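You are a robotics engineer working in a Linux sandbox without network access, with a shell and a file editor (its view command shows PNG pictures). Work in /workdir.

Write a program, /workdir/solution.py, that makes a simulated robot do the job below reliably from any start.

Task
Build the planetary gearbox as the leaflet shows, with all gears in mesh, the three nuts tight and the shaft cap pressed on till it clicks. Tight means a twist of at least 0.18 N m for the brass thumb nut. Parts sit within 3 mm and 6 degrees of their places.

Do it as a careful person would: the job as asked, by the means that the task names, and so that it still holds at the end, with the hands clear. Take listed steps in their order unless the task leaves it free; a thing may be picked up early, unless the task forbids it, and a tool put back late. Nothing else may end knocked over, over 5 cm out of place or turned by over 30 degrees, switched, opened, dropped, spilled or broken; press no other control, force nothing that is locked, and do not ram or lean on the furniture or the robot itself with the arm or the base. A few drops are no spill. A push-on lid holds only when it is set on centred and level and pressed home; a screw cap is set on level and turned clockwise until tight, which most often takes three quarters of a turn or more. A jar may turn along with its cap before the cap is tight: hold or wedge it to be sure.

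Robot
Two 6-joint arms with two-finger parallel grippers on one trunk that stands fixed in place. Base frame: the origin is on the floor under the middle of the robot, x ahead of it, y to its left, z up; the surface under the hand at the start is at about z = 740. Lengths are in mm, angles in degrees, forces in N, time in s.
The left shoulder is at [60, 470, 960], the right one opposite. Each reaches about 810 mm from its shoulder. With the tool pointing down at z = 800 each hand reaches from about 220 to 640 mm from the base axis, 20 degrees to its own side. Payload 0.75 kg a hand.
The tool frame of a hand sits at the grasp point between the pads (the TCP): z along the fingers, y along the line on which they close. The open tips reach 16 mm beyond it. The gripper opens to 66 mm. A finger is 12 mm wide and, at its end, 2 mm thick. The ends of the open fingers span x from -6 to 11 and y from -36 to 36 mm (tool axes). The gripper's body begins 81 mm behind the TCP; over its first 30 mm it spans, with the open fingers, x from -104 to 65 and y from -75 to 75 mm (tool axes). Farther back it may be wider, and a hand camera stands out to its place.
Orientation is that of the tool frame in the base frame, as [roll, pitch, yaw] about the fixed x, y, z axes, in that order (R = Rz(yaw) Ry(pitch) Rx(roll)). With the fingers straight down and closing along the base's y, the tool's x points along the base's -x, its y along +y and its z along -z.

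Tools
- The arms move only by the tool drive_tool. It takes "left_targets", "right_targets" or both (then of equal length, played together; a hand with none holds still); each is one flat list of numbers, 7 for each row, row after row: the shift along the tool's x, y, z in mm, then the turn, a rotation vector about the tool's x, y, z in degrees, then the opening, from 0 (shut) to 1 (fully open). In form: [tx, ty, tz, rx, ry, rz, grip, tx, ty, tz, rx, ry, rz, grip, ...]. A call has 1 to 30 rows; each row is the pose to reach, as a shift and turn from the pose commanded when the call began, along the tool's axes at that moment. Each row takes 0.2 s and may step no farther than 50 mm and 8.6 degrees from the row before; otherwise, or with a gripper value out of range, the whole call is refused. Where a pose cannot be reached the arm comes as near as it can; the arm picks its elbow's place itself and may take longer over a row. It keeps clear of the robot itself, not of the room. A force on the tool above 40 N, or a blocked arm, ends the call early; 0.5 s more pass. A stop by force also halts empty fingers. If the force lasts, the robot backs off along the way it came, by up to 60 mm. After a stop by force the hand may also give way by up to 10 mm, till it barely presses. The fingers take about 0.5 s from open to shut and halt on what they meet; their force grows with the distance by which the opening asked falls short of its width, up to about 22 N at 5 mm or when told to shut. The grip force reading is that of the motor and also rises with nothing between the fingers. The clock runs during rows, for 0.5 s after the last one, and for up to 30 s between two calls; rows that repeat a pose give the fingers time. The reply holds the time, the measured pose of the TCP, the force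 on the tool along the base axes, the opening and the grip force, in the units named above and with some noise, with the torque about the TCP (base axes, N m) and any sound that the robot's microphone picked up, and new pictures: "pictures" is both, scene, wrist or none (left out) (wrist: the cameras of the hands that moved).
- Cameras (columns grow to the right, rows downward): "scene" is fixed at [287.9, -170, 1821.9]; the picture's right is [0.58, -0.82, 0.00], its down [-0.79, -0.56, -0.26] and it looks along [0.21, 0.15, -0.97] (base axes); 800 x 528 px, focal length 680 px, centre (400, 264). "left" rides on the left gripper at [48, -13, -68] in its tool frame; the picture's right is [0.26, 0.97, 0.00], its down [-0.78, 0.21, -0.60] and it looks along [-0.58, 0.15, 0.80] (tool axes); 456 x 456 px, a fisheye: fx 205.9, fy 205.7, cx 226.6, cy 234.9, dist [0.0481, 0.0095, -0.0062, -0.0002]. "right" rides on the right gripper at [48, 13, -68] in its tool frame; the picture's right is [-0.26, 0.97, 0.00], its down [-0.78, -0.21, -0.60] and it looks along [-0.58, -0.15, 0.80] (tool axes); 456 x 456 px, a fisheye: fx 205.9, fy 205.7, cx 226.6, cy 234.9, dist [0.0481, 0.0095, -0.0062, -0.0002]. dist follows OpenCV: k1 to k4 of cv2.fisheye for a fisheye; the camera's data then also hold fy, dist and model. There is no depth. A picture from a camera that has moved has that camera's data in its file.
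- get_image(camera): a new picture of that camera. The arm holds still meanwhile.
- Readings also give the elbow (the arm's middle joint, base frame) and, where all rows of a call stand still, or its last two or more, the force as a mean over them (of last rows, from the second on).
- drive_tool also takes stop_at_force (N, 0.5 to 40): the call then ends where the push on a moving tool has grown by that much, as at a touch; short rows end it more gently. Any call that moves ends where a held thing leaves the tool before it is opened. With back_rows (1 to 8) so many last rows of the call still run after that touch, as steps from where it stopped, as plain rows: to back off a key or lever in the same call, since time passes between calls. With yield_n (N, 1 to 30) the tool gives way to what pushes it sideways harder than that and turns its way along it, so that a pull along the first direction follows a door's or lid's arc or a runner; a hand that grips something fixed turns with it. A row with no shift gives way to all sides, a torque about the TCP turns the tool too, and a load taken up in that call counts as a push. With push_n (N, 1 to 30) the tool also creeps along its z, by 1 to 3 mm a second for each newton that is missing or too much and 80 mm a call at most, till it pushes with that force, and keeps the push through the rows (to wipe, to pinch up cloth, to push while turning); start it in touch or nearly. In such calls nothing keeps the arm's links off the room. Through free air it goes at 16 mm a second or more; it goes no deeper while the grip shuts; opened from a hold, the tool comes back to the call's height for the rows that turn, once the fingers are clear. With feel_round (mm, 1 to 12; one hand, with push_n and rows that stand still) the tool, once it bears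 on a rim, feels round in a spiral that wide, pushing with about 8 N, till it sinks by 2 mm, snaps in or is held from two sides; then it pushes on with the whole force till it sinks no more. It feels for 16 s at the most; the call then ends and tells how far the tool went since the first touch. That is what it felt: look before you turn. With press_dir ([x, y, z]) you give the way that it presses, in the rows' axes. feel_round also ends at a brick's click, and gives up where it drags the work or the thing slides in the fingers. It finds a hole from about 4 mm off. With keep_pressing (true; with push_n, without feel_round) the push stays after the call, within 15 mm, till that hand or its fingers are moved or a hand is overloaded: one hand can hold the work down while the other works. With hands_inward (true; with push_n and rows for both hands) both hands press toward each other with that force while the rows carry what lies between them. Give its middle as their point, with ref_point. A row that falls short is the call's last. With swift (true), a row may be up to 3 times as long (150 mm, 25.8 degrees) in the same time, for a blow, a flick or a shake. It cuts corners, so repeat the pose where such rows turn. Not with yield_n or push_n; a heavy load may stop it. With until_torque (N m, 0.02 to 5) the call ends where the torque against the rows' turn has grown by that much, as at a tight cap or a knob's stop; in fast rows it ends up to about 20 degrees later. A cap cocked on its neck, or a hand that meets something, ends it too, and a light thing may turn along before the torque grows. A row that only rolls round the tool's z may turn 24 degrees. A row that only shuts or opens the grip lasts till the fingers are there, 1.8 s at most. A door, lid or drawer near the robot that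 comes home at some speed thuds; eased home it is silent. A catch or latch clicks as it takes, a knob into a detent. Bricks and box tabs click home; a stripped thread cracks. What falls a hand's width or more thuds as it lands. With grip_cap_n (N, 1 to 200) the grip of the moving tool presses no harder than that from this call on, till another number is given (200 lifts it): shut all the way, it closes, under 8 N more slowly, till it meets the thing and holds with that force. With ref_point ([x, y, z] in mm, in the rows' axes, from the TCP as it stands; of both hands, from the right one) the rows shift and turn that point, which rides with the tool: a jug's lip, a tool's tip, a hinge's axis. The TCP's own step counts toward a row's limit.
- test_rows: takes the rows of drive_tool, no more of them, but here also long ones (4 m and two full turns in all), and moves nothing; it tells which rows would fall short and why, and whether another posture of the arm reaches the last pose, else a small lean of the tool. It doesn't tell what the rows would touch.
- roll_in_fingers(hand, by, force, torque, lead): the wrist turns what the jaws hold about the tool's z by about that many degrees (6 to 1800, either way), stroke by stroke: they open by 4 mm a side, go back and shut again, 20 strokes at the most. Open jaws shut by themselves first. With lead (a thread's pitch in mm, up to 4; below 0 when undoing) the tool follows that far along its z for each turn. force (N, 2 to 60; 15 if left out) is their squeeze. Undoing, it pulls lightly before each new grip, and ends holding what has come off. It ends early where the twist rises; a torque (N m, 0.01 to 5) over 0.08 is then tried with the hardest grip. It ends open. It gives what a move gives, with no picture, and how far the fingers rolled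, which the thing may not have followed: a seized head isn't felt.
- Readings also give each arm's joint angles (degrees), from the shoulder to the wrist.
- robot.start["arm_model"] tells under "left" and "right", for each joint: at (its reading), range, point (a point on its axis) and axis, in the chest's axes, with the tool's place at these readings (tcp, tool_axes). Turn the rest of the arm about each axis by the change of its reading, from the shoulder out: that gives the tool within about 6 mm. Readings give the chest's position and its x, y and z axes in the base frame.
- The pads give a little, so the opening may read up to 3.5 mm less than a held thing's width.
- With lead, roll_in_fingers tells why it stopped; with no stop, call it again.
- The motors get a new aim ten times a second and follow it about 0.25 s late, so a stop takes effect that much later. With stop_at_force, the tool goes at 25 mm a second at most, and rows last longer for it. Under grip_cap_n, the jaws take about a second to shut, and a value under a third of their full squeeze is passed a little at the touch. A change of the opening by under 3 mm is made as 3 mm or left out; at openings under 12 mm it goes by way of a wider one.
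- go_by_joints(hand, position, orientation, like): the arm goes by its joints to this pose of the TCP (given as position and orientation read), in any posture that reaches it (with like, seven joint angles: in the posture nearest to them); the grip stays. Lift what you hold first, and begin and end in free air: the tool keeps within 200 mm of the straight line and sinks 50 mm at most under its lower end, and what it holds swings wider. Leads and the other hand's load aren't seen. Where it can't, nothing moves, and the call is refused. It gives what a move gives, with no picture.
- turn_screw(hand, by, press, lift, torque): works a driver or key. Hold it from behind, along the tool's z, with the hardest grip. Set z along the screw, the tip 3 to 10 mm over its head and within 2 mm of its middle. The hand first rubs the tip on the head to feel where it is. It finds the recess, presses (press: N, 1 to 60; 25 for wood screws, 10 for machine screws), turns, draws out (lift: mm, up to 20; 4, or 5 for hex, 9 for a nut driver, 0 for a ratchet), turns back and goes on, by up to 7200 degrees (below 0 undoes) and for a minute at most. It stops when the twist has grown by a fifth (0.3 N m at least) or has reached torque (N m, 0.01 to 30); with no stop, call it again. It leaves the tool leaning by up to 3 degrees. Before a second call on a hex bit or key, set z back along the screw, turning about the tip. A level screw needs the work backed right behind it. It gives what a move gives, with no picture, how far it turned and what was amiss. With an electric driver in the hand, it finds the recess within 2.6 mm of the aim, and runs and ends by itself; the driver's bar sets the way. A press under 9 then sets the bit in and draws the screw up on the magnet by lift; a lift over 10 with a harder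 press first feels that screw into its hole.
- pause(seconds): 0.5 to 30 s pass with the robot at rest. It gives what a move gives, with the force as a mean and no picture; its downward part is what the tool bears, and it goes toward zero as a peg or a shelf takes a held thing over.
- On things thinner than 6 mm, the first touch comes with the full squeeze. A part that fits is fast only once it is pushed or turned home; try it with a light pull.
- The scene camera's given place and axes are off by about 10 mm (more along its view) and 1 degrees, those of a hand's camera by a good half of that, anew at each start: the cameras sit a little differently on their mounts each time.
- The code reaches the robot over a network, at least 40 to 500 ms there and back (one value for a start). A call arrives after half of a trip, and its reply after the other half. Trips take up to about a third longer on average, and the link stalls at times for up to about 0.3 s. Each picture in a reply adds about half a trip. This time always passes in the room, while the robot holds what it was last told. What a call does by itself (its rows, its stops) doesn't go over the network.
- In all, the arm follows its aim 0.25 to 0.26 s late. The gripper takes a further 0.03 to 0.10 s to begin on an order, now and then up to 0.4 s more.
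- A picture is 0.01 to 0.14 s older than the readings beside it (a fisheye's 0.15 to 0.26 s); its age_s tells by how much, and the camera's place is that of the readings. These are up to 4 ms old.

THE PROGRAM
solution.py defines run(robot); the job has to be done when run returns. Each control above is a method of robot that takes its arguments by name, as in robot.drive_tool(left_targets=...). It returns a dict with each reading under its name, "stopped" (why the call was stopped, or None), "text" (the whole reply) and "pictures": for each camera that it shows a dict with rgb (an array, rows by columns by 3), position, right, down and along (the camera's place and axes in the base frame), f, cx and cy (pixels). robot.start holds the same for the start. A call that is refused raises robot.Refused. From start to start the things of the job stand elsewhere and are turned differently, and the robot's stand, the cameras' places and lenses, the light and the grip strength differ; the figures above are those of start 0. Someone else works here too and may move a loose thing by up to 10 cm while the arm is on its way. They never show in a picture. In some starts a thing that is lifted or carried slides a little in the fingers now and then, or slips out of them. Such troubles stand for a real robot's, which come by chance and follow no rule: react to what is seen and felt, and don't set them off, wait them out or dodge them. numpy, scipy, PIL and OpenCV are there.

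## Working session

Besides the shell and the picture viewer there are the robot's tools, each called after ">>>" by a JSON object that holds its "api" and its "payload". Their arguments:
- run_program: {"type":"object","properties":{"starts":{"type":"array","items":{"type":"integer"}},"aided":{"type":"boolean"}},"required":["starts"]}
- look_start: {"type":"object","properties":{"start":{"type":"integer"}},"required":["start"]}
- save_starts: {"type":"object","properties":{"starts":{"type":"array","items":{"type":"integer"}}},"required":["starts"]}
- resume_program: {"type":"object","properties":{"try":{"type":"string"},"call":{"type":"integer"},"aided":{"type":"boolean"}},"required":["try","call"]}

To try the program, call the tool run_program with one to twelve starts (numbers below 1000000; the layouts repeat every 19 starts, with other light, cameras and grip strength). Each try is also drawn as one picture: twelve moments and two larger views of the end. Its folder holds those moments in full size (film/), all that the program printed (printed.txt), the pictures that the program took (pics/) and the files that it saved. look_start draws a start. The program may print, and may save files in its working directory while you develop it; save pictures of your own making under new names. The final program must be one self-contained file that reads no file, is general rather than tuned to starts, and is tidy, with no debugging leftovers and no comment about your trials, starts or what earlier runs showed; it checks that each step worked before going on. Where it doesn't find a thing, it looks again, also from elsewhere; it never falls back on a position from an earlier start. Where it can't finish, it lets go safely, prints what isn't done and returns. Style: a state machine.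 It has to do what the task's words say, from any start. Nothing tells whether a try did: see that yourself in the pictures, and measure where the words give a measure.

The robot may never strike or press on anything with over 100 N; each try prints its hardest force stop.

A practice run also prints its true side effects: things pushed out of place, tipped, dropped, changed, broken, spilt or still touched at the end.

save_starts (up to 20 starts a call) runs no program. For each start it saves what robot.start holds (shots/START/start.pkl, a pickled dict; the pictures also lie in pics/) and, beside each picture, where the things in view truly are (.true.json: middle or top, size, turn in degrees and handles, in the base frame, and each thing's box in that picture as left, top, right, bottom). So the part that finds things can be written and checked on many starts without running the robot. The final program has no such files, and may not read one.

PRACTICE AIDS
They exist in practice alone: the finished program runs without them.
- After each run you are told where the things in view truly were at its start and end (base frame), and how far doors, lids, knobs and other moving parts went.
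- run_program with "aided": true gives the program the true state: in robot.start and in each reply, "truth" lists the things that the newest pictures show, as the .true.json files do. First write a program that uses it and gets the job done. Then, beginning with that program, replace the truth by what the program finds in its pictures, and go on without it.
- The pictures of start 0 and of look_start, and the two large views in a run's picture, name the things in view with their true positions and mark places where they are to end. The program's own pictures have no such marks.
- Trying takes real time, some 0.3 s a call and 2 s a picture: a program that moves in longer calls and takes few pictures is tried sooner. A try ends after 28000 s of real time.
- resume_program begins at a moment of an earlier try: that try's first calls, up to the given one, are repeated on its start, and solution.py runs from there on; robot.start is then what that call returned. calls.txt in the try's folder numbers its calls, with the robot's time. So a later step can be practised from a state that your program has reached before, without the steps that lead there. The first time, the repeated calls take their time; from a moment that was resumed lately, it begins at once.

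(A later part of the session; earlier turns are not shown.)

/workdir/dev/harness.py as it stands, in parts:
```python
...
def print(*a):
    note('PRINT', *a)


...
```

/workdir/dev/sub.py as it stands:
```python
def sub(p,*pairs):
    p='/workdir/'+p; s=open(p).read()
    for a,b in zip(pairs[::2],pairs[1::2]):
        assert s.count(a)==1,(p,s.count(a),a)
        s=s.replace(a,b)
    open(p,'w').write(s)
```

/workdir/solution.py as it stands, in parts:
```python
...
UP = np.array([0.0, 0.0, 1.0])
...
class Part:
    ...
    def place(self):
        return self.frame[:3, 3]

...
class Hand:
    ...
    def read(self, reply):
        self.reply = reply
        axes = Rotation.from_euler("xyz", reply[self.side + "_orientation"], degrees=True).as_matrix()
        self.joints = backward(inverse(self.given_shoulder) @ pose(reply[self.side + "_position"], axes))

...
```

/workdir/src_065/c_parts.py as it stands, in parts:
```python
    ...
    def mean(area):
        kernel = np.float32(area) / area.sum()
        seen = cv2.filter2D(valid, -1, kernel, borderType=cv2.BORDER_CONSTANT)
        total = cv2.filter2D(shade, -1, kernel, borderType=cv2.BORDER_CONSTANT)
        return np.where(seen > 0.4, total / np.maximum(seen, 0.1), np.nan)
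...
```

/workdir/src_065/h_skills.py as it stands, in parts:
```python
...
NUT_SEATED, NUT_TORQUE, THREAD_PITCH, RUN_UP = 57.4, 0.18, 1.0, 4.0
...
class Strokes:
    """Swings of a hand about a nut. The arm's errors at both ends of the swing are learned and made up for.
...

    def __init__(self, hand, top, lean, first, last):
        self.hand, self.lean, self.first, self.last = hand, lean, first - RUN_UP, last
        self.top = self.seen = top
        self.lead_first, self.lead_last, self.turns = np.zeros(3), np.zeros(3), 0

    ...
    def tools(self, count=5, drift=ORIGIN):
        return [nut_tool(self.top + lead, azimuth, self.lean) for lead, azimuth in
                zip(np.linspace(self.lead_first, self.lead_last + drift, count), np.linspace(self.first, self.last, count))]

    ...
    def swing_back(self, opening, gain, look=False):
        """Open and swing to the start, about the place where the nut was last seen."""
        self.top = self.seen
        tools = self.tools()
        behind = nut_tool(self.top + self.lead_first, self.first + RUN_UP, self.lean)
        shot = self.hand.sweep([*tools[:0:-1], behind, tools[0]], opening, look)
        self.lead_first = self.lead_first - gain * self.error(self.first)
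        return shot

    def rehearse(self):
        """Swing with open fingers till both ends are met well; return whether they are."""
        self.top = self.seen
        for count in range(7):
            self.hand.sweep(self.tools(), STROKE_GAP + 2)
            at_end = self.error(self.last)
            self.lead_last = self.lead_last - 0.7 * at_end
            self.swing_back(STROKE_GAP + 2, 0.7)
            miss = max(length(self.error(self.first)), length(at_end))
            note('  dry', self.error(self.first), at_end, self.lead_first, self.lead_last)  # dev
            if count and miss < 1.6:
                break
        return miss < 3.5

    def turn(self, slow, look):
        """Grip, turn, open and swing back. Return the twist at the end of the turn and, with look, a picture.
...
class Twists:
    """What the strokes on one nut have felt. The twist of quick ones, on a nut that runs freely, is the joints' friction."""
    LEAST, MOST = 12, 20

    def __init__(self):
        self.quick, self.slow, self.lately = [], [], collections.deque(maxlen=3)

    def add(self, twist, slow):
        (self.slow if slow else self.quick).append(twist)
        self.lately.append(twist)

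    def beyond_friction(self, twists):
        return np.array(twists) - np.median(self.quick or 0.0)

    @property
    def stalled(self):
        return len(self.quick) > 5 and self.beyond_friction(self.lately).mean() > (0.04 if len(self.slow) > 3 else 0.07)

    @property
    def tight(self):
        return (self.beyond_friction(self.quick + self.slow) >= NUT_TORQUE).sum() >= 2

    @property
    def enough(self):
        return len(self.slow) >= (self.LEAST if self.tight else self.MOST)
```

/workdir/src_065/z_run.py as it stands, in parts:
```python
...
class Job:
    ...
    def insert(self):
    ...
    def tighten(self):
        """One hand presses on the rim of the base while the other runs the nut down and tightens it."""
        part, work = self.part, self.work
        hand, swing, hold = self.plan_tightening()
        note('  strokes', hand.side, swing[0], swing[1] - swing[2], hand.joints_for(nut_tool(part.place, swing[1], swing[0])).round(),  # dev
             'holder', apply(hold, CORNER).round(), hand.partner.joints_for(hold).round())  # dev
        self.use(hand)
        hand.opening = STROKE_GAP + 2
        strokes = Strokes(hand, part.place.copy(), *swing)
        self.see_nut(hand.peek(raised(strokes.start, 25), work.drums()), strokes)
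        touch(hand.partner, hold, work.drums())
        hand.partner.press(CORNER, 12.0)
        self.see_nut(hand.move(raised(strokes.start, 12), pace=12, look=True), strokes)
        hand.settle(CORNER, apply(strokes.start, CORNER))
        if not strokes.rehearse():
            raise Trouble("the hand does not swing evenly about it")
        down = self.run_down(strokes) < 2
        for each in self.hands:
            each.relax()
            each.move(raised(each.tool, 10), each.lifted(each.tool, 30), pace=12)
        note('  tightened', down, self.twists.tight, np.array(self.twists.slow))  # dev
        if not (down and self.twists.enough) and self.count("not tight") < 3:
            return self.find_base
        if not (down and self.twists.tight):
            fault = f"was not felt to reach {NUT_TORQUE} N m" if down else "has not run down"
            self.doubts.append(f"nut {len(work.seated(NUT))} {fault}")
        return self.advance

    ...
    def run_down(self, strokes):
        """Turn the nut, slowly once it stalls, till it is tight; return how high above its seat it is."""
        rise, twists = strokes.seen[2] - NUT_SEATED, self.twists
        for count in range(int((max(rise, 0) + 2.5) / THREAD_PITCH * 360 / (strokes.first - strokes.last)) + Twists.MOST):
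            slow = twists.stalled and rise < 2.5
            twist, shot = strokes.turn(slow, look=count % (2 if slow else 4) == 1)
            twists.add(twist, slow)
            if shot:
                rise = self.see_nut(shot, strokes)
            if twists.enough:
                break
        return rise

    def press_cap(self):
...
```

View /workdir/v/a.png

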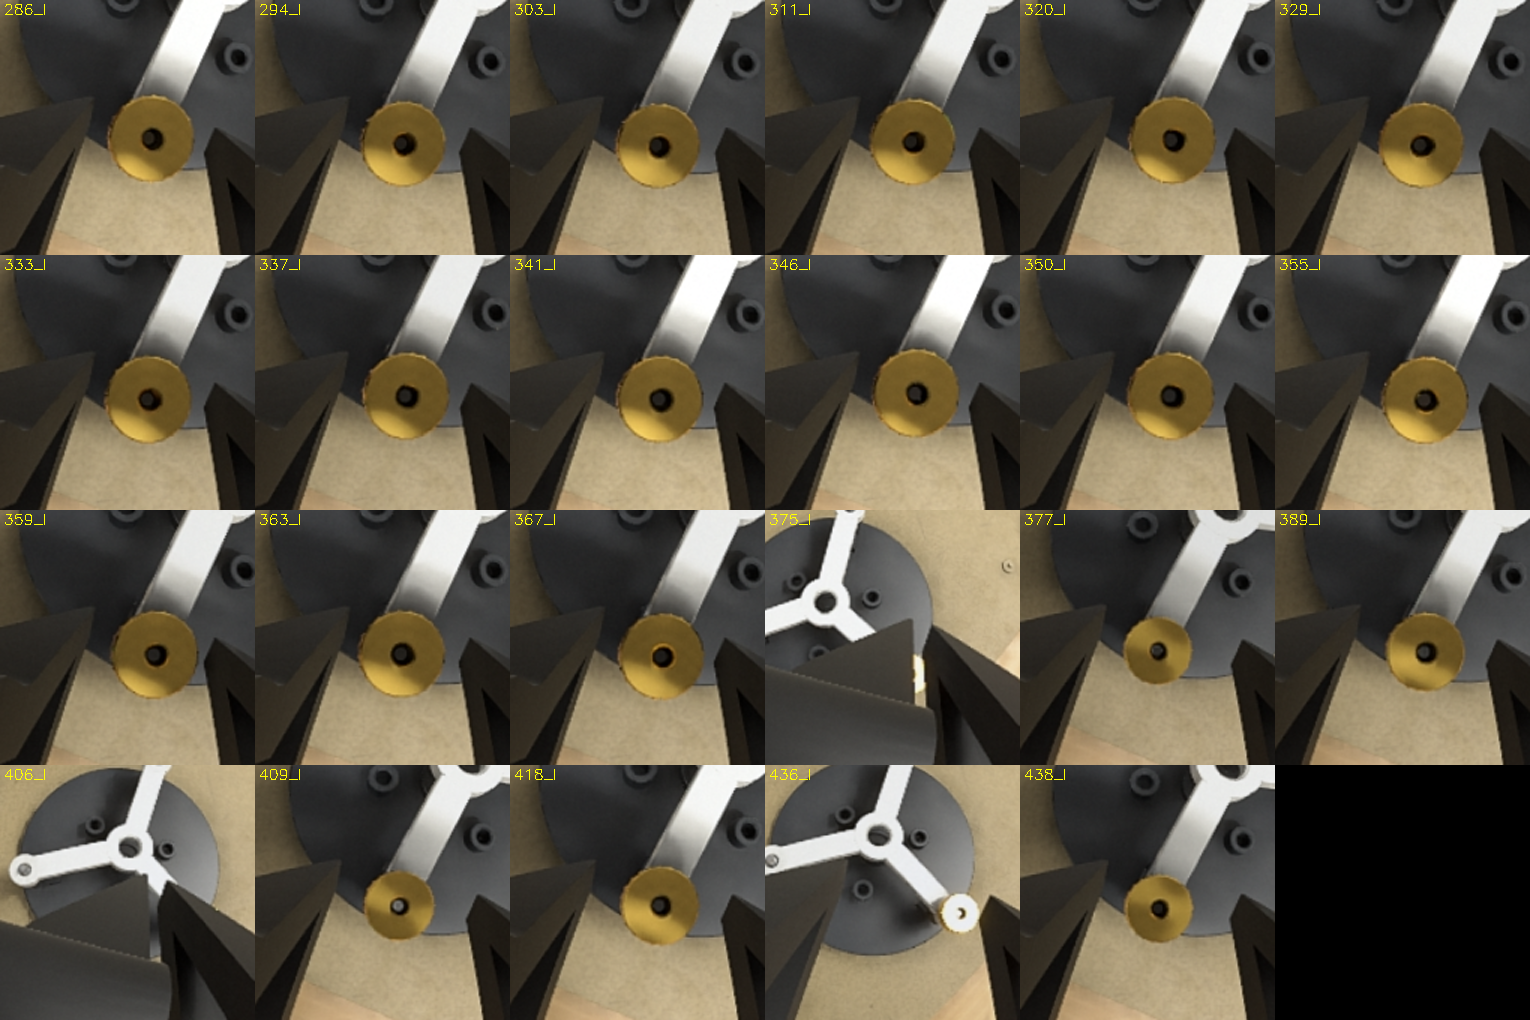

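```bash
cd /workdir; grep -n "def gripper_points" -A22 src/*.py | cut -c1-170; cat > dev/reg.py <<'E'
import re,glob,numpy as np,collections
G=collections.defaultdict(list); NUTS=[]
def vec(s): return np.array(s.split(),float)
for d in sorted(glob.glob('/workdir/runs/06[126]_start*')+glob.glob('/workdir/runs/058_start*')):
    cur=None
    def close():
        if not cur or len(cur['rows'])<54: return
        R=np.array(cur['rows']); f=np.median(R[:45,7]); 
        st=next((i for i in range(46,len(R)) if R[i,7]-f>0.09),None)
        if st is None: return
        S=R[st+1:].copy(); S=S[S[:,6]>20]; S[:,7]-=f
        if len(S)<5: return
        key=(cur['side'],cur['nut'])
        G[key].append(S); NUTS.append((d.split('/')[-1],key,cur['lean'],len(S),S[:,7].mean(),R[:45,6].mean(),S[:,6].mean(),(R[5:45,3:6]-R[5:45,0:3]).mean(0),S[:,3:6].mean(0)))
    for l in open(d+'/notes.txt'):
        if ' strokes ' in l:
            close(); cur=dict(side=l.split()[2][0],lean=l.split()[3],rows=[],nut=None)
        elif cur is not None and ' nut [' in l and cur['nut'] is None:
            p=vec(re.findall(r'\[([^\]]*)\]',l)[0]); cur['nut']=2 if p[0]<-30 else 1 if p[1]>0 else 3
        elif cur is not None and ' stroke ' in l:
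            b=re.findall(r'\[([^\]]*)\]',l); m=re.sub(r'\[[^\]]*\]','',l).split()
            cur['rows'].append(np.r_[vec(b[0]),vec(b[1]),float(m[2]),float(m[3])])
    close()
np.set_printoptions(precision=3,suppress=True,linewidth=170)
for key,L in sorted(G.items()):
    X=np.vstack([S[:,:6]-S[:,:6].mean(0) for S in L]); y=np.concatenate([S[:,7]-S[:,7].mean() for S in L])
    for name,c in (('start',[0,1,2]),('end',[3,4,5])):
        b=np.linalg.lstsq(X[:,c],y,rcond=None)[0]; se=np.sqrt(np.diag(np.linalg.inv(X[:,c].T@X[:,c])))*np.std(y-X[:,c]@b)
        print(key,len(L),len(y),'mean %.3f'%np.mean([S[:,7].mean() for S in L]),name,b,'+-',se)
for n in sorted(NUTS,key=lambda n:(n[1],n[4])): print(n[0][:3],n[0][9:],*n[1],n[2],n[3],'tw %.2f gap %.2f %.2f'%n[4:7],n[7].round(1),n[8].round(1))
E
python3 dev/reg.py
```

```text
src/d_arm.py:21:def gripper_points(gap):
src/d_arm.py-22-    """Points on the fingers, then on the underside of the gripper's body, in the tool frame."""
src/d_arm.py-23-    sections = np.array([(-2, 8, 0, 2, 16), (-22, 18, 5, 25, -36), (-27, 28, 6, 31, -50), (-34, 28, 8, 30, -72)], float)
src/d_arm.py-24-    depths = np.r_[16:-36:-3.5, -36:-73:-6]
src/d_arm.py-25-    points = []
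src/d_arm.py-26-    for low, high, inner, outer, z in zip(*(np.interp(-depths, -sections[:, 4], column) for column in sections.T)):
src/d_arm.py-27-        for x, y in ((low, inner), (low, (inner + outer) / 2), (low, outer), ((low + high) / 2, outer), (high, inner), (high, outer)):
src/d_arm.py-28-            points += [(x, y + gap / 2, z), (x, -y - gap / 2, z)]
src/d_arm.py-29-    body = [(x, y, z) for x, z in ((-104, -96), (-92, -90), (-78, -84), (-60, -81), (-45, -81), (-96, -112), (-86, -128))
src/d_arm.py-30-            for y in (-22, -11, 0, 11, 22)]
src/d_arm.py-31-    body += [(x, y, -81) for x in (-30, 10) for y in range(-75, 76, 10)]
src/d_arm.py-32-    body += [(x, y, z) for x, z in ((65, -81), (60, -64), (35, -62)) for y in (-30, -15, 0, 15, 30)]
src/d_arm.py-33-    return np.array(points, float), np.array(body, float)
src/d_arm.py-34-
src/d_arm.py-35-
src/d_arm.py-36-def clearance(points, drums):
src/d_arm.py-37-    """How near the points come to drums (x, y, top, radius) that stand on the table."""
src/d_arm.py-38-    low, high = points.min(0), points.max(0)
src/d_arm.py-39-    near = (drums[:, 2] > low[2] - 40) & (np.maximum(low[:2] - drums[:, :2], drums[:, :2] - high[:2]).max(1) < drums[:, 3] + 40)
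src/d_arm.py-40-    if not near.any():
src/d_arm.py-41-        return 40.0
src/d_arm.py-42-    drums = drums[near]
src/d_arm.py-43-    aside = np.hypot(points[:, :1] - drums[:, 0], points[:, 1:2] - drums[:, 1]) - drums[:, 3]
('l', 1) 18 226 mean 0.172 start [ 0.001 -0.012 -0.008] +- [0.006 0.006 0.005]
('l', 1) 18 226 mean 0.172 end [ 0.004  0.006 -0.018] +- [0.005 0.005 0.005]
('l', 2) 13 202 mean 0.117 start [-0.006  0.006  0.003] +- [0.008 0.007 0.004]
('l', 2) 13 202 mean 0.117 end [ 0.026  0.012 -0.012] +- [0.01  0.014 0.005]
('r', 2) 5 48 mean 0.197 start [-0.004  0.017  0.01 ] +- [0.012 0.019 0.019]
('r', 2) 5 48 mean 0.197 end [0.008 0.031 0.006] +- [0.008 0.046 0.016]
('r', 3) 17 182 mean 0.175 start [-0.003 -0.013 -0.003] +- [0.007 0.008 0.005]
('r', 3) 17 182 mean 0.175 end [ 0.001  0.015 -0.015] +- [0.006 0.01  0.006]
058 99 l 1 16.35 32 tw 0.08 gap 24.57 24.77 [0.4 0.8 0.4] [ 0.5  0.9 -0.4]
061 1011 l 1 14.93 23 tw 0.08 gap 24.59 24.77 [0.5 0.6 0.4] [ 0.8  0.6 -0.1]
061 1005 l 1 14.9 16 tw 0.09 gap 24.69 24.04 [ 0.1  0.4 -0.4] [ 2.5 -0.9  0.3]
061 1007 l 1 12.67 13 tw 0.11 gap 24.56 24.68 [ 1.2  0.7 -0.1] [ 1.4  1.8 -0.5]
058 109 l 1 14.48 24 tw 0.11 gap 24.58 24.42 [-0.3  1.  -0.6] [ 0.5  0.8 -0.7]
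061 1002 l 1 13.87 13 tw 0.11 gap 24.61 24.82 [-0.2  0.5 -0.4] [-0.6  0.6 -0.6]
061 1004 l 1 16.99 9 tw 0.14 gap 24.57 24.80 [-0.4  1.2 -0.5] [-0.7  1.2 -0.7]
058 111 l 1 13.07 10 tw 0.15 gap 24.58 24.72 [-0.1  0.3 -0.2] [ 0.8  0.3 -0.5]
061 1001 l 1 13.26 9 tw 0.17 gap 24.77 25.00 [1.  0.5 0.3] [0.9 1.6 0.1]
058 96 l 1 14.9 8 tw 0.18 gap 24.54 24.41 [0.5 0.7 0.1] [ 0.5  1.6 -0.6]
061 1009 l 1 13.38 9 tw 0.18 gap 24.67 24.67 [0.9 0.6 0. ] [ 1.1  1.1 -0.3]
061 1006 l 1 14.12 9 tw 0.19 gap 24.57 24.46 [0.4 0.  0. ] [ 0.5 -0.3  0.1]
061 1003 l 1 13.18 8 tw 0.21 gap 24.58 24.70 [ 0.3  0.2 -0.1] [ 0.5  1.6 -1. ]
061 1000 l 1 12.69 8 tw 0.22 gap 24.54 24.38 [0.5 0.3 0.1] [ 1.  -0.1 -0.4]
061 1008 l 1 15.56 9 tw 0.23 gap 24.62 24.43 [0.2 0.3 0.2] [0.3 0.1 0.2]
058 100 l 1 13.99 9 tw 0.25 gap 24.46 24.74 [-0.5  0.8 -0.7] [-1.5  0.6 -0.6]
058 103 l 1 13.1 9 tw 0.29 gap 24.56 24.70 [0.7 0.3 0. ] [0.6 0.6 0.4]
061 1010 l 1 13.25 8 tw 0.29 gap 24.52 24.52 [0.9 0.4 0.2] [ 1.2  1.1 -0.3]
066 1023 l 2 28 13 tw 0.04 gap 24.75 24.71 [ 0.1  0.5 -0.3] [-0.6  1.1 -0.6]
061 1001 l 2 13.23 34 tw 0.07 gap 24.75 24.79 [ 0.3  0.9 -0.4] [ 0.1  1.3 -0.8]
061 1009 l 2 13.34 27 tw 0.07 gap 24.67 24.75 [ 0.4  1.1 -0.4] [ 0.6  1.3 -0.5]
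061 1003 l 2 13.08 21 tw 0.08 gap 24.61 24.43 [ 0.3  0.6 -0.5] [ 0.3  0.9 -0.5]
066 1025 l 2 33 21 tw 0.09 gap 24.79 24.77 [ 0.   0.9 -0.8] [ 0.1  1.1 -0.9]
066 1017 l 2 33 16 tw 0.11 gap 24.75 24.89 [ 0.3  0.8 -0.4] [ 0.1  1.  -0.4]
061 1004 l 2 17.23 10 tw 0.12 gap 24.53 24.71 [ 0.1  1.  -0.3] [ 0.1  0.9 -0.1]
066 1028 l 2 33 13 tw 0.13 gap 24.74 24.69 [ 0.3  1.4 -0.8] [ 0.7  1.4 -1. ]
066 1009 l 2 33 12 tw 0.13 gap 24.71 24.71 [ 0.4  1.2 -0.5] [ 0.   1.8 -0.8]
061 1007 l 2 12.72 9 tw 0.15 gap 24.54 24.53 [0.6 1.1 0.1] [0.8 1.4 0.1]
061 1011 l 2 12.21 9 tw 0.15 gap 24.57 24.12 [0.6 0.6 0.1] [1.7 0.1 0.8]
061 1002 l 2 14.08 8 tw 0.16 gap 24.60 24.69 [ 0.2  0.4 -0.3] [ 0.3  0.8 -0. ]
061 1000 l 2 12.51 9 tw 0.22 gap 24.53 24.67 [ 0.3  0.6 -0.2] [ 1.   0.6 -0.2]
066 1027 r 2 33 14 tw 0.13 gap 24.72 24.58 [0.3 0.1 0.2] [ 1.2 -0.1  0.4]
061 1006 r 2 12.71 9 tw 0.18 gap 24.60 24.64 [-0.9  1.   0.1] [0.4 0.9 0.4]
061 1008 r 2 13.4 8 tw 0.19 gap 24.64 24.41 [-0.7  1.3  0.2] [-1.2  1.5  0.1]
061 1010 r 2 13.34 9 tw 0.22 gap 24.52 24.62 [ 0.3  0.  -0. ] [ 1.4  0.  -0.1]
061 1005 r 2 13.05 8 tw 0.27 gap 24.74 24.84 [-0.9  1.1  0.1] [0.7 0.8 0.2]
061 1002 r 3 23.4 21 tw 0.07 gap 24.63 24.36 [-0.4  0.5  0.7] [0.2 1.1 0.9]
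061 1004 r 3 20.58 13 tw 0.11 gap 24.62 24.59 [0.1 0.5 0.8] [-0.3  0.7  0.4]
058 102 r 3 28.05 13 tw 0.13 gap 24.57 24.77 [0.1 0.1 0.7] [0.2 0.2 0.7]
061 1001 r 3 14.05 21 tw 0.13 gap 24.76 24.62 [-0.3  0.3  0.2] [-0.6  0.1  0.2]
058 95 r 3 12.75 9 tw 0.14 gap 24.63 24.49 [-0.3  0.1  0.2] [-0.2  0.1  0.3]
061 1009 r 3 13.88 9 tw 0.16 gap 24.68 24.63 [-0.1  0.2  0.3] [0.3 0.7 0.5]
061 1007 r 3 14.99 8 tw 0.17 gap 24.53 24.73 [ 0.1  0.3 -0.3] [ 2.2 -0.3  0.3]
058 113 r 3 13.95 8 tw 0.17 gap 24.55 24.30 [ 0.4 -0.   0.3] [-0.1 -0.2  0.1]
061 1005 r 3 14.21 8 tw 0.18 gap 24.72 24.56 [-0.6  1.2  0.1] [-0.2  0.6  0. ]
061 1011 r 3 22.11 9 tw 0.19 gap 24.59 24.50 [-0.2  0.6  0.1] [-0.1  0.4  0.2]
061 1008 r 3 15.83 12 tw 0.19 gap 24.67 24.83 [-0.5  0.5  0.3] [-0.5  0.2  0.8]
061 1010 r 3 14.32 8 tw 0.19 gap 24.50 24.48 [0.4 0.1 0.3] [-0.7 -0.1  0.3]
061 1003 r 3 13.98 9 tw 0.20 gap 24.62 24.63 [-0.1  0.2  0.2] [0.2 0.4 0.4]
061 1006 r 3 13.24 9 tw 0.20 gap 24.57 24.43 [-0.7  1.2  0.1] [-0.   0.8  0.4]
061 1000 r 3 15.73 9 tw 0.22 gap 24.51 24.54 [-0.4  0.6  0.2] [-0.1  0.3  0.7]
058 44 r 3 14.82 8 tw 0.26 gap 24.56 24.76 [-0.5  1.6  0.2] [-0.2  1.1  0.6]
058 106 r 3 21.51 8 tw 0.27 gap 24.52 24.53 [-0.1  0.5  0.5] [-0.3  0.3  0.2]
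```

```bash
cd /workdir; python3 - <<'E'
exec(open('dev/sub.py').read())
sub('src/h_skills.py',
'''    def __init__(self, hand, top, lean, first, last):
        self.hand, self.lean, self.first, self.last = hand, lean, first - RUN_UP, last
        self.top = self.seen = top
''','''    def __init__(self, hand, top, lean, first, last, deeper=0.0):
        self.hand, self.lean, self.first, self.last, self.deeper = hand, lean, first - RUN_UP, last, deeper
        self.top = self.seen = top
''',
'''        """Open and swing to the start, about the place where the nut was last seen."""
        self.top = self.seen
''','''        """Open and swing to the start, about the place where the nut was last seen."""
        self.top = self.seen - self.deeper * UP
''',
'''        """Swing with open fingers till both ends are met well; return whether they are."""
        self.top = self.seen
''','''        """Swing with open fingers till both ends are met well; return whether they are."""
        self.top = self.seen - self.deeper * UP
''',
'''    LEAST, MOST = 12, 20

    def __init__(self):
        self.quick, self.slow, self.lately = [], [], collections.deque(maxlen=3)

    def add(self, twist, slow):
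        (self.slow if slow else self.quick).append(twist)
        self.lately.append(twist)
''','''    LEAST, MOST, DEEPEST = 12, 20, 2.2

    def __init__(self):
        self.quick, self.slow, self.lately, self.deeper = [], [], collections.deque(maxlen=3), 0.0

    def add(self, twist, slow):
        (self.slow if slow else self.quick).append(twist)
        self.lately.append(twist)
        if self.slow and not self.tight:
            self.grip_deeper(0.4)

    def grip_deeper(self, by):
        """Pads that have only the upper edge of the nut give little twist, or slide off."""
        self.deeper = min(self.deeper + by, self.DEEPEST)
''')
sub('src/z_run.py',
'''        strokes = Strokes(hand, part.place.copy(), *swing)
''','''        strokes = Strokes(hand, part.place.copy(), *swing, self.twists.deeper)
''',
'''            twist, shot = strokes.turn(slow, look=count % (2 if slow else 4) == 1)
            twists.add(twist, slow)
''','''            try:
                twist, shot = strokes.turn(slow, look=count % (2 if slow else 4) == 1)
            except Trouble:
                twists.grip_deeper(0.8)
                raise
            twists.add(twist, slow)
            strokes.deeper = twists.deeper
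''')
E
python3 build.py; python3 /tmp/chk.py; grep -n -E "note\(|# dev" solution.py | head -3; diff old/solution_065.py solution.py; python3 - <<'E'
import sys; sys.path.insert(0,'/workdir')
import solution as S, numpy as np
t=S.Twists()
for i in range(50): t.add(0.07,False)
print(t.deeper,t.stalled)
for v in (0.2,0.17,0.15,0.14,0.16,0.26,0.27,0.2):
    t.add(v,t.stalled); print(v,t.stalled,t.tight,round(t.deeper,1),t.enough)
s=S.Strokes(None,np.array([0,0,57.4]),33,20.0,-26.0,1.0); print(s.deeper, len(s.tools()))
E
cp solution.py old/solution_067.py
```

```text
2411 lines
write-only attrs []
longest line 156
1837,1838c1837,1838
<     def __init__(self, hand, top, lean, first, last):
<         self.hand, self.lean, self.first, self.last = hand, lean, first - RUN_UP, last
---
>     def __init__(self, hand, top, lean, first, last, deeper=0.0):
>         self.hand, self.lean, self.first, self.last, self.deeper = hand, lean, first - RUN_UP, last, deeper
1855c1855
<         self.top = self.seen
---
>         self.top = self.seen - self.deeper * UP
1864c1864
<         self.top = self.seen
---
>         self.top = self.seen - self.deeper * UP
1891c1891
<     LEAST, MOST = 12, 20
---
>     LEAST, MOST, DEEPEST = 12, 20, 2.2
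1894c1894
<         self.quick, self.slow, self.lately = [], [], collections.deque(maxlen=3)
---
>         self.quick, self.slow, self.lately, self.deeper = [], [], collections.deque(maxlen=3), 0.0
1898a1899,1904
>         if self.slow and not self.tight:
>             self.grip_deeper(0.4)
> 
>     def grip_deeper(self, by):
>         """Pads that have only the upper edge of the nut give little twist, or slide off."""
>         self.deeper = min(self.deeper + by, self.DEEPEST)
2276c2282
<         strokes = Strokes(hand, part.place.copy(), *swing)
---
>         strokes = Strokes(hand, part.place.copy(), *swing, self.twists.deeper)
2326c2332,2336
<             twist, shot = strokes.turn(slow, look=count % (2 if slow else 4) == 1)
---
>             try:
>                 twist, shot = strokes.turn(slow, look=count % (2 if slow else 4) == 1)
>             except Trouble:
>                 twists.grip_deeper(0.8)
>                 raise
2327a2338
>             strokes.deeper = twists.deeper
0.0 False
0.2 False False 0.0 False
0.17 True False 0.0 False
0.15 True False 0.4 False
0.14 True False 0.8 False
0.16 True False 1.2 False
0.26 True False 1.6 False
0.27 True True 1.6 False
0.2 True True 1.6 False
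1.0 5
```

>>> {"api": "run_program", "payload": {"starts": [1036,1037,1038,1039,1040,1041,1042,1043,1044,1045], "aided": false}}

```text
start 1036: the program ran to its end; ended at 3194 s after 1248 calls; force stops 0; side effects: none; picture: runs/067_start1036/film.png
truly, at the start (base frame, mm): steel dowel middle [430.0, 150.0, 763.0], turned -90.0 degrees; planet gear middle [449.0, 360.0, 755.0], turned -165.0 degrees; steel dowel middle [488.0, 150.0, 763.0], turned -90.0 degrees; planet gear middle [461.0, 292.0, 755.0], turned -21.0 degrees; steel dowel middle [546.0, 150.0, 763.0], turned -90.0 degrees; planet gear middle [346.0, 174.0, 747.0], turned -55.0 degrees; blue bearing middle [510.0, 400.0, 757.0], turned -90.0 degrees; blue bearing middle [510.0, 340.0, 757.0], turned -90.0 degrees; blue bearing middle [510.0, 280.0, 757.0], turned -90.0 degrees; blue bearing middle [510.0, 220.0, 757.0], turned -90.0 degrees; sun gear middle [640.0, 210.0, 780.0], turned -90.0 degrees; ring gear middle [686.0, 402.0, 755.0], turned -163.0 degrees; three-armed cover middle [601.0, -320.0, 761.0], turned -90.0 degrees; hand crank middle [635.0, -159.0, 765.0], turned -90.0 degrees; brass thumb nut middle [435.0, -140.0, 758.0], turned -90.0 degrees; brass thumb nut middle [435.0, -205.0, 758.0], turned -90.0 degrees
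truly, at the end (base frame, mm): steel dowel middle [501.0, -20.0, 775.0], turned -80.0 degrees; planet gear middle [501.0, -20.0, 778.0], turned -177.0 degrees; steel dowel middle [501.0, 42.0, 775.0], turned 118.0 degrees; planet gear middle [500.0, 42.0, 778.0], turned -17.0 degrees; steel dowel middle [555.0, 11.0, 775.0], turned -98.0 degrees; planet gear middle [555.0, 12.0, 778.0], turned -155.0 degrees; sun gear middle [519.0, 11.0, 792.0], turned -92.0 degrees; ring gear middle [518.0, 11.0, 778.0], turned 125.0 degrees; three-armed cover middle [500.0, 10.0, 797.0], turned -90.0 degrees; hand crank middle [536.0, 1.0, 819.0], turned -33.0 degrees; brass thumb nut middle [557.0, 76.0, 809.0], turned -102.0 degrees; brass thumb nut middle [444.0, 11.0, 809.0], turned -77.0 degrees; brass thumb nut middle [557.0, -54.0, 809.0], turned -91.0 degrees; shaft cap middle [519.0, 11.0, 822.0], turned 130.0 degrees
The gearbox is built.

start 1037: the program ran to its end; ended at 2719 s after 1502 calls; force stops 0; side effects: none; picture: runs/067_start1037/film.png
truly, at the start (base frame, mm): steel dowel middle [430.0, 250.0, 763.0], turned -90.0 degrees; planet gear middle [440.0, 495.0, 759.0], turned -90.0 degrees; steel dowel middle [488.0, 250.0, 763.0], turned -90.0 degrees; planet gear middle [440.0, 420.0, 759.0], turned -90.0 degrees; steel dowel middle [670.0, 164.0, 763.0], turned -108.0 degrees; planet gear middle [351.0, 251.0, 747.0], turned 58.0 degrees; blue bearing middle [510.0, 500.0, 757.0], turned -90.0 degrees; blue bearing middle [510.0, 440.0, 757.0], turned -90.0 degrees; blue bearing middle [510.0, 380.0, 757.0], turned -90.0 degrees; blue bearing middle [510.0, 320.0, 757.0], turned -90.0 degrees; sun gear middle [640.0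, 310.0, 780.0], turned -90.0 degrees; ring gear middle [695.0, 462.0, 757.0], turned -59.0 degrees; three-armed cover middle [601.0, -220.0, 761.0], turned -90.0 degrees; hand crank middle [635.0, -59.0, 765.0], turned -90.0 degrees; brass thumb nut middle [435.0, -149.0, 755.0], turned -2.0 degrees; brass thumb nut middle [435.0, -105.0, 758.0], turned -90.0 degrees
truly, at the end (base frame, mm): steel dowel middle [294.0, -19.0, 770.0], turned 171.0 degrees; planet gear middle [294.0, -18.0, 773.0], turned 114.0 degrees; steel dowel middle [341.0, 22.0, 773.0], turned 155.0 degrees; planet gear middle [341.0, 22.0, 775.0], turned 179.0 degrees; steel dowel middle [353.0, -39.0, 773.0], turned 133.0 degrees; planet gear middle [353.0, -39.0, 776.0], turned -40.0 degrees; sun gear middle [329.0, -12.0, 789.0], turned -146.0 degrees; ring gear middle [330.0, -10.0, 775.0], turned -157.0 degrees; three-armed cover middle [323.0, -30.0, 794.0], turned -19.0 degrees; hand crank middle [634.0, -58.0, 765.0], turned -90.0 degrees; brass thumb nut middle [279.0, 44.0, 803.0], turned -108.0 degrees; brass thumb nut middle [401.0, 2.0, 810.0], turned -95.0 degrees; brass thumb nut middle [303.0, -83.0, 810.0], turned -53.0 degrees; shaft cap middle [268.0, -170.0, 747.0], turned 39.0 degrees; gearbox kit board middle [544.0, 110.0, 752.0], turned -90.0 degrees
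nut: it does not sit right
nut: stopped in row 8 (left hand): the held thing left the tool
nut: it does not go in
nut: it does not go in
nut: it had to be laid down once more
nut: it does not sit right
nut: the base is not where it was
nut: it does not go in
nut: it had to be laid down once more
nut: it does not sit right
nut: the base is not where it was
nut: the base is not in sight
nut: the base is not in sight
nut: the base is not in sight
nut: the base is not in sight
nut: it had to be laid down once more
Not done: the nut at [38.0, -65.0] on the base
Not done: the crank at [0.0, 0.0] on the base
Not done: the cap at [0.0, 0.0] on the base

start 1038: the program ran to its end; ended at 2987 s after 1332 calls; force stops 0; side effects: none; picture: runs/067_start1038/film.png
truly, at the start (base frame, mm): steel dowel middle [430.0, 150.0, 763.0], turned -90.0 degrees; planet gear middle [464.0, 412.0, 755.0], turned -93.0 degrees; steel dowel middle [488.0, 150.0, 763.0], turned -90.0 degrees; planet gear middle [357.0, 110.0, 747.0], turned 97.0 degrees; steel dowel middle [546.0, 150.0, 763.0], turned -90.0 degrees; planet gear middle [376.0, 188.0, 752.0], turned 115.0 degrees; blue bearing middle [510.0, 400.0, 757.0], turned -90.0 degrees; blue bearing middle [510.0, 340.0, 757.0], turned -90.0 degrees; blue bearing middle [510.0, 280.0, 757.0], turned -90.0 degrees; blue bearing middle [510.0, 220.0, 757.0], turned -90.0 degrees; sun gear middle [640.0, 210.0, 780.0], turned -90.0 degrees; ring gear middle [644.0, 410.0, 758.0], turned 162.0 degrees; three-armed cover middle [601.0, -320.0, 761.0], turned -90.0 degrees; hand crank middle [635.0, -159.0, 765.0], turned -90.0 degrees; brass thumb nut middle [371.0, -248.0, 747.0], turned -90.0 degrees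; brass thumb nut middle [435.0, -205.0, 758.0], turned -90.0 degrees
truly, at the end (base frame, mm): steel dowel middle [493.0, -15.0, 775.0], turned -87.0 degrees; planet gear middle [498.0, 47.0, 778.0], turned -11.0 degrees; steel dowel middle [498.0, 47.0, 775.0], turned -102.0 degrees; planet gear middle [493.0, -15.0, 778.0], turned 69.0 degrees; steel dowel middle [549.0, 11.0, 775.0], turned -79.0 degrees; planet gear middle [549.0, 11.0, 778.0], turned 47.0 degrees; sun gear middle [513.0, 15.0, 792.0], turned -107.0 degrees; ring gear middle [513.0, 14.0, 778.0], turned 103.0 degrees; three-armed cover middle [494.0, 16.0, 797.0], turned -95.0 degrees; hand crank middle [527.0, 1.0, 820.0], turned -46.0 degrees; brass thumb nut middle [439.0, 21.0, 809.0], turned 123.0 degrees; brass thumb nut middle [557.0, 76.0, 809.0], turned -61.0 degrees; brass thumb nut middle [545.0, -53.0, 809.0], turned -38.0 degrees; shaft cap middle [513.0, 15.0, 822.0], turned -48.0 degrees
planet gear: what lies there does not look like it
planet gear: it has shifted in the fingers
The gearbox is built.

start 1039: the program ran to its end; ended at 2680 s after 1278 calls; force stops 0; side effects: none; picture: runs/067_start1039/film.png
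truly, at the start (base frame, mm): steel dowel middle [430.0, 150.0, 763.0], turned -90.0 degrees; planet gear middle [440.0, 395.0, 759.0], turned -90.0 degrees; steel dowel middle [488.0, 150.0, 763.0], turned -90.0 degrees; planet gear middle [416.0, 194.0, 755.0], turned -178.0 degrees; steel dowel middle [546.0, 150.0, 763.0], turned -90.0 degrees; planet gear middle [333.0, 193.0, 747.0], turned 142.0 degrees; blue bearing middle [510.0, 400.0, 757.0], turned -90.0 degrees; blue bearing middle [510.0, 340.0, 757.0], turned -90.0 degrees; blue bearing middle [510.0, 280.0, 757.0], turned -90.0 degrees; blue bearing middle [510.0, 220.0, 757.0], turned -90.0 degrees; sun gear middle [640.0, 210.0, 780.0], turned -90.0 degrees; ring gear middle [657.0, 318.0, 758.0], turned 80.0 degrees; three-armed cover middle [601.0, -320.0, 761.0], turned -90.0 degrees; hand crank middle [635.0, -159.0, 765.0], turned -90.0 degrees; brass thumb nut middle [435.0, -140.0, 758.0], turned -90.0 degrees; brass thumb nut middle [435.0, -205.0, 758.0], turned -90.0 degrees
truly, at the end (base frame, mm): steel dowel middle [495.0, -15.0, 775.0], turned -105.0 degrees; planet gear middle [495.0, -15.0, 778.0], turned -51.0 degrees; steel dowel middle [501.0, 47.0, 775.0], turned -94.0 degrees; planet gear middle [501.0, 47.0, 778.0], turned -27.0 degrees; steel dowel middle [552.0, 11.0, 775.0], turned 175.0 degrees; planet gear middle [552.0, 10.0, 778.0], turned 68.0 degrees; sun gear middle [517.0, 15.0, 792.0], turned -113.0 degrees; ring gear middle [515.0, 13.0, 778.0], turned 49.0 degrees; three-armed cover middle [524.0, -2.0, 797.0], turned 25.0 degrees; hand crank middle [528.0, 0.0, 820.0], turned -53.0 degrees; brass thumb nut middle [560.0, 76.0, 809.0], turned -79.0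 degrees; brass thumb nut middle [442.0, 22.0, 809.0], turned -99.0 degrees; brass thumb nut middle [548.0, -54.0, 809.0], turned 52.0 degrees; shaft cap middle [517.0, 15.0, 822.0], turned 36.0 degrees
The gearbox is built.

start 1040: the program ran to its end; ended at 2992 s after 1376 calls; force stops 0; side effects: none; picture: runs/067_start1040/film.png
truly, at the start (base frame, mm): steel dowel middle [430.0, 250.0, 763.0], turned -90.0 degrees; planet gear middle [440.0, 495.0, 759.0], turned -90.0 degrees; steel dowel middle [488.0, 250.0, 763.0], turned -90.0 degrees; planet gear middle [377.0, 209.0, 753.0], turned 177.0 degrees; steel dowel middle [682.0, 151.0, 763.0], turned 29.0 degrees; planet gear middle [379.0, 290.0, 753.0], turned 138.0 degrees; blue bearing middle [510.0, 500.0, 757.0], turned -90.0 degrees; blue bearing middle [510.0, 440.0, 757.0], turned -90.0 degrees; blue bearing middle [510.0, 380.0, 757.0], turned -90.0 degrees; blue bearing middle [510.0, 320.0, 757.0], turned -90.0 degrees; sun gear middle [640.0, 310.0, 780.0], turned -90.0 degrees; ring gear middle [697.0, 431.0, 757.0], turned -23.0 degrees; three-armed cover middle [601.0, -220.0, 761.0], turned -90.0 degrees; hand crank middle [635.0, -59.0, 765.0], turned -90.0 degrees; brass thumb nut middle [367.0, -144.0, 747.0], turned 171.0 degrees; brass thumb nut middle [432.0, -145.0, 755.0], turned 80.0 degrees
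truly, at the end (base frame, mm): steel dowel middle [488.0, 84.0, 775.0], turned -104.0 degrees; planet gear middle [488.0, 84.0, 778.0], turned -156.0 degrees; steel dowel middle [496.0, 146.0, 775.0], turned -113.0 degrees; planet gear middle [545.0, 109.0, 778.0], turned -55.0 degrees; steel dowel middle [546.0, 109.0, 775.0], turned -52.0 degrees; planet gear middle [496.0, 146.0, 778.0], turned -134.0 degrees; sun gear middle [510.0, 113.0, 792.0], turned -131.0 degrees; ring gear middle [509.0, 113.0, 778.0], turned -100.0 degrees; three-armed cover middle [517.0, 96.0, 797.0], turned 23.0 degrees; hand crank middle [517.0, 96.0, 820.0], turned -69.0 degrees; brass thumb nut middle [555.0, 173.0, 809.0], turned 47.0 degrees; brass thumb nut middle [540.0, 44.0, 809.0], turned 57.0 degrees; brass thumb nut middle [436.0, 122.0, 809.0], turned 53.0 degrees; shaft cap middle [510.0, 113.0, 822.0], turned 123.0 degrees; gearbox base middle [510.0, 113.0, 779.0], turned -97.0 degrees; gearbox kit board middle [544.0, 110.0, 752.0], turned -90.0 degrees
planet gear: it has been moved
The gearbox is built.

start 1041: the program ran to its end; ended at 2770 s after 1248 calls; force stops 0; side effects: none; picture: runs/067_start1041/film.png
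truly, at the start (base frame, mm): steel dowel middle [430.0, 150.0, 763.0], turned -90.0 degrees; planet gear middle [440.0, 395.0, 759.0], turned -90.0 degrees; steel dowel middle [488.0, 150.0, 763.0], turned -90.0 degrees; planet gear middle [457.0, 218.0, 755.0], turned 172.0 degrees; steel dowel middle [546.0, 150.0, 763.0], turned -90.0 degrees; planet gear middle [376.0, 167.0, 753.0], turned -141.0 degrees; blue bearing middle [510.0, 400.0, 757.0], turned -90.0 degrees; blue bearing middle [510.0, 340.0, 757.0], turned -90.0 degrees; blue bearing middle [510.0, 280.0, 757.0], turned -90.0 degrees; blue bearing middle [510.0, 220.0, 757.0], turned -90.0 degrees; sun gear middle [640.0, 210.0, 780.0], turned -90.0 degrees; ring gear middle [703.0, 341.0, 757.0], turned 154.0 degrees; three-armed cover middle [601.0, -320.0, 761.0], turned -90.0 degrees; hand crank middle [635.0, -159.0, 765.0], turned -90.0 degrees; brass thumb nut middle [435.0, -140.0, 758.0], turned -90.0 degrees; brass thumb nut middle [376.0, -247.0, 749.0], turned -163.0 degrees
truly, at the end (base frame, mm): steel dowel middle [500.0, -24.0, 775.0], turned -125.0 degrees; planet gear middle [500.0, -24.0, 778.0], turned -34.0 degrees; steel dowel middle [500.0, 38.0, 775.0], turned -112.0 degrees; planet gear middle [499.0, 38.0, 778.0], turned 167.0 degrees; steel dowel middle [554.0, 7.0, 775.0], turned -104.0 degrees; planet gear middle [554.0, 7.0, 778.0], turned 145.0 degrees; sun gear middle [518.0, 7.0, 792.0], turned -116.0 degrees; ring gear middle [517.0, 6.0, 778.0], turned 113.0 degrees; three-armed cover middle [499.0, 7.0, 797.0], turned -90.0 degrees; hand crank middle [526.0, 24.0, 820.0], turned 64.0 degrees; brass thumb nut middle [555.0, 72.0, 809.0], turned -67.0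 degrees; brass thumb nut middle [443.0, 7.0, 809.0], turned -98.0 degrees; brass thumb nut middle [556.0, -57.0, 809.0], turned -101.0 degrees; shaft cap middle [518.0, 7.0, 822.0], turned 31.0 degrees
crank: it has been moved
The gearbox is built.

start 1042: the program ran to its end; ended at 3872 s after 1657 calls; force stops 0; side effects: none; picture: runs/067_start1042/film.png
truly, at the start (base frame, mm): steel dowel middle [430.0, 250.0, 763.0], turned -90.0 degrees; planet gear middle [440.0, 495.0, 759.0], turned -90.0 degrees; steel dowel middle [488.0, 250.0, 763.0], turned -90.0 degrees; planet gear middle [440.0, 420.0, 759.0], turned -90.0 degrees; steel dowel middle [668.0, 149.0, 763.0], turned -88.0 degrees; planet gear middle [362.0, 239.0, 747.0], turned -6.0 degrees; blue bearing middle [510.0, 500.0, 757.0], turned -90.0 degrees; blue bearing middle [510.0, 440.0, 757.0], turned -90.0 degrees; blue bearing middle [510.0, 380.0, 757.0], turned -90.0 degrees; blue bearing middle [510.0, 320.0, 757.0], turned -90.0 degrees; sun gear middle [640.0, 310.0, 780.0], turned -90.0 degrees; ring gear middle [646.0, 430.0, 760.0], turned 25.0 degrees; three-armed cover middle [601.0, -220.0, 761.0], turned -90.0 degrees; hand crank middle [635.0, -59.0, 765.0], turned -90.0 degrees; brass thumb nut middle [435.0, -40.0, 758.0], turned -90.0 degrees; brass thumb nut middle [435.0, -105.0, 758.0], turned -90.0 degrees
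truly, at the end (base frame, mm): steel dowel middle [486.0, 86.0, 775.0], turned 126.0 degrees; planet gear middle [485.0, 86.0, 778.0], turned -176.0 degrees; steel dowel middle [495.0, 147.0, 775.0], turned -98.0 degrees; planet gear middle [544.0, 108.0, 778.0], turned 127.0 degrees; steel dowel middle [544.0, 108.0, 775.0], turned -154.0 degrees; planet gear middle [496.0, 148.0, 778.0], turned 67.0 degrees; sun gear middle [509.0, 114.0, 792.0], turned -135.0 degrees; ring gear middle [508.0, 115.0, 778.0], turned -1.0 degrees; three-armed cover middle [490.0, 117.0, 797.0], turned -99.0 degrees; hand crank middle [514.0, 96.0, 820.0], turned -75.0 degrees; brass thumb nut middle [435.0, 125.0, 809.0], turned -87.0 degrees; brass thumb nut middle [556.0, 172.0, 809.0], turned 53.0 degrees; brass thumb nut middle [536.0, 44.0, 809.0], turned 107.0 degrees; shaft cap middle [509.0, 114.0, 822.0], turned -126.0 degrees; gearbox base middle [509.0, 114.0, 779.0], turned -99.0 degrees; gearbox kit board middle [545.0, 110.0, 752.0], turned -90.0 degrees
bearing: stopped in row 13 (left hand): the held thing left the tool
nut: stopped in row 3 (left hand): the held thing left the tool
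The gearbox is built.

start 1043: the program ran to its end; ended at 2588 s after 1282 calls; force stops 0; side effects: none; picture: runs/067_start1043/film.png
truly, at the start (base frame, mm): steel dowel middle [430.0, 150.0, 763.0], turned -90.0 degrees; planet gear middle [339.0, 178.0, 747.0], turned 131.0 degrees; steel dowel middle [488.0, 150.0, 763.0], turned -90.0 degrees; planet gear middle [440.0, 320.0, 759.0], turned -90.0 degrees; steel dowel middle [546.0, 150.0, 763.0], turned -90.0 degrees; planet gear middle [436.0, 194.0, 755.0], turned -38.0 degrees; blue bearing middle [510.0, 400.0, 757.0], turned -90.0 degrees; blue bearing middle [510.0, 340.0, 757.0], turned -90.0 degrees; blue bearing middle [510.0, 280.0, 757.0], turned -90.0 degrees; blue bearing middle [510.0, 220.0, 757.0], turned -90.0 degrees; sun gear middle [640.0, 210.0, 780.0], turned -90.0 degrees; ring gear middle [698.0, 342.0, 757.0], turned -170.0 degrees; three-armed cover middle [601.0, -320.0, 761.0], turned -90.0 degrees; hand crank middle [683.0, -89.0, 765.0], turned -92.0 degrees; brass thumb nut middle [377.0, -249.0, 751.0], turned 26.0 degrees; brass thumb nut middle [435.0, -205.0, 758.0], turned -90.0 degrees
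truly, at the end (base frame, mm): steel dowel middle [492.0, -21.0, 775.0], turned -137.0 degrees; planet gear middle [501.0, 41.0, 778.0], turned 158.0 degrees; steel dowel middle [502.0, 41.0, 775.0], turned -153.0 degrees; planet gear middle [492.0, -21.0, 778.0], turned -63.0 degrees; steel dowel middle [551.0, 2.0, 775.0], turned -134.0 degrees; planet gear middle [550.0, 3.0, 778.0], turned -101.0 degrees; sun gear middle [515.0, 8.0, 792.0], turned -104.0 degrees; ring gear middle [514.0, 9.0, 778.0], turned 157.0 degrees; three-armed cover middle [496.0, 10.0, 797.0], turned -99.0 degrees; hand crank middle [497.0, 2.0, 820.0], turned -163.0 degrees; brass thumb nut middle [441.0, 19.0, 809.0], turned -106.0 degrees; brass thumb nut middle [562.0, 66.0, 809.0], turned -81.0 degrees; brass thumb nut middle [542.0, -62.0, 809.0], turned -167.0 degrees; shaft cap middle [515.0, 8.0, 824.0], turned 140.0 degrees
The gearbox is built.

start 1044: the program ran to its end; ended at 3438 s after 1329 calls; force stops 0; side effects: none; picture: runs/067_start1044/film.png
truly, at the start (base frame, mm): steel dowel middle [430.0, 150.0, 763.0], turned -90.0 degrees; planet gear middle [336.0, 163.0, 747.0], turned 88.0 degrees; steel dowel middle [488.0, 150.0, 763.0], turned -90.0 degrees; planet gear middle [440.0, 320.0, 759.0], turned -90.0 degrees; planet gear middle [440.0, 245.0, 759.0], turned -90.0 degrees; blue bearing middle [510.0, 400.0, 757.0], turned -90.0 degrees; blue bearing middle [510.0, 340.0, 757.0], turned -90.0 degrees; blue bearing middle [510.0, 280.0, 757.0], turned -90.0 degrees; blue bearing middle [510.0, 220.0, 757.0], turned -90.0 degrees; sun gear middle [640.0, 210.0, 780.0], turned -90.0 degrees; ring gear middle [701.0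, 361.0, 756.0], turned -8.0 degrees; three-armed cover middle [601.0, -320.0, 761.0], turned -90.0 degrees; hand crank middle [701.0, -109.0, 765.0], turned -92.0 degrees; brass thumb nut middle [435.0, -140.0, 758.0], turned -90.0 degrees; brass thumb nut middle [435.0, -205.0, 758.0], turned -90.0 degrees; brass thumb nut middle [377.0, -281.0, 751.0], turned 71.0 degrees
truly, at the end (base frame, mm): steel dowel middle [496.0, -14.0, 775.0], turned -96.0 degrees; planet gear middle [500.0, 48.0, 778.0], turned 125.0 degrees; steel dowel middle [500.0, 48.0, 775.0], turned -154.0 degrees; planet gear middle [495.0, -14.0, 778.0], turned -137.0 degrees; steel dowel middle [552.0, 13.0, 775.0], turned -130.0 degrees; planet gear middle [551.0, 13.0, 778.0], turned -137.0 degrees; sun gear middle [516.0, 16.0, 792.0], turned -103.0 degrees; ring gear middle [515.0, 15.0, 778.0], turned -45.0 degrees; three-armed cover middle [497.0, 17.0, 797.0], turned -94.0 degrees; hand crank middle [530.0, 3.0, 820.0], turned -42.0 degrees; brass thumb nut middle [559.0, 78.0, 809.0], turned -79.0 degrees; brass thumb nut middle [442.0, 21.0, 809.0], turned -83.0 degrees; brass thumb nut middle [549.0, -52.0, 809.0], turned -104.0 degrees; shaft cap middle [516.0, 16.0, 822.0], turned 125.0 degrees
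nut: stopped in row 27 (right hand): the held thing left the tool
cap: it is not between the fingers
cap: the fingers do not rest where they should
The gearbox is built.

start 1045: the program ran to its end; ended at 2535 s after 1229 calls; force stops 0; side effects: none; picture: runs/067_start1045/film.png
truly, at the start (base frame, mm): steel dowel middle [430.0, 150.0, 763.0], turned -90.0 degrees; planet gear middle [440.0, 395.0, 759.0], turned -90.0 degrees; steel dowel middle [488.0, 150.0, 763.0], turned -90.0 degrees; planet gear middle [445.0, 207.0, 755.0], turned -16.0 degrees; steel dowel middle [546.0, 150.0, 763.0], turned -90.0 degrees; planet gear middle [376.0, 145.0, 753.0], turned 53.0 degrees; blue bearing middle [510.0, 400.0, 757.0], turned -90.0 degrees; blue bearing middle [510.0, 340.0, 757.0], turned -90.0 degrees; blue bearing middle [510.0, 280.0, 757.0], turned -90.0 degrees; blue bearing middle [510.0, 220.0, 757.0], turned -90.0 degrees; sun gear middle [640.0, 210.0, 780.0], turned -90.0 degrees; ring gear middle [645.0, 360.0, 760.0], turned 148.0 degrees; three-armed cover middle [601.0, -320.0, 761.0], turned -90.0 degrees; hand crank middle [686.0, -87.0, 765.0], turned 92.0 degrees; brass thumb nut middle [435.0, -140.0, 758.0], turned -90.0 degrees; brass thumb nut middle [435.0, -205.0, 758.0], turned -90.0 degrees
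truly, at the end (base frame, mm): steel dowel middle [499.0, -20.0, 775.0], turned 179.0 degrees; planet gear middle [499.0, -20.0, 778.0], turned -57.0 degrees; steel dowel middle [504.0, 42.0, 775.0], turned -140.0 degrees; planet gear middle [555.0, 7.0, 778.0], turned -16.0 degrees; steel dowel middle [555.0, 7.0, 775.0], turned -107.0 degrees; planet gear middle [504.0, 42.0, 778.0], turned 124.0 degrees; sun gear middle [519.0, 9.0, 792.0], turned -102.0 degrees; ring gear middle [518.0, 10.0, 778.0], turned 102.0 degrees; three-armed cover middle [527.0, -8.0, 797.0], turned 26.0 degrees; hand crank middle [501.0, 3.0, 820.0], turned -162.0 degrees; brass thumb nut middle [562.0, 72.0, 809.0], turned -124.0 degrees; brass thumb nut middle [445.0, 15.0, 809.0], turned -111.0 degrees; brass thumb nut middle [552.0, -58.0, 809.0], turned 65.0 degrees; shaft cap middle [519.0, 9.0, 822.0], turned 135.0 degrees
planet gear: what lies there does not look like it
The gearbox is built.
```

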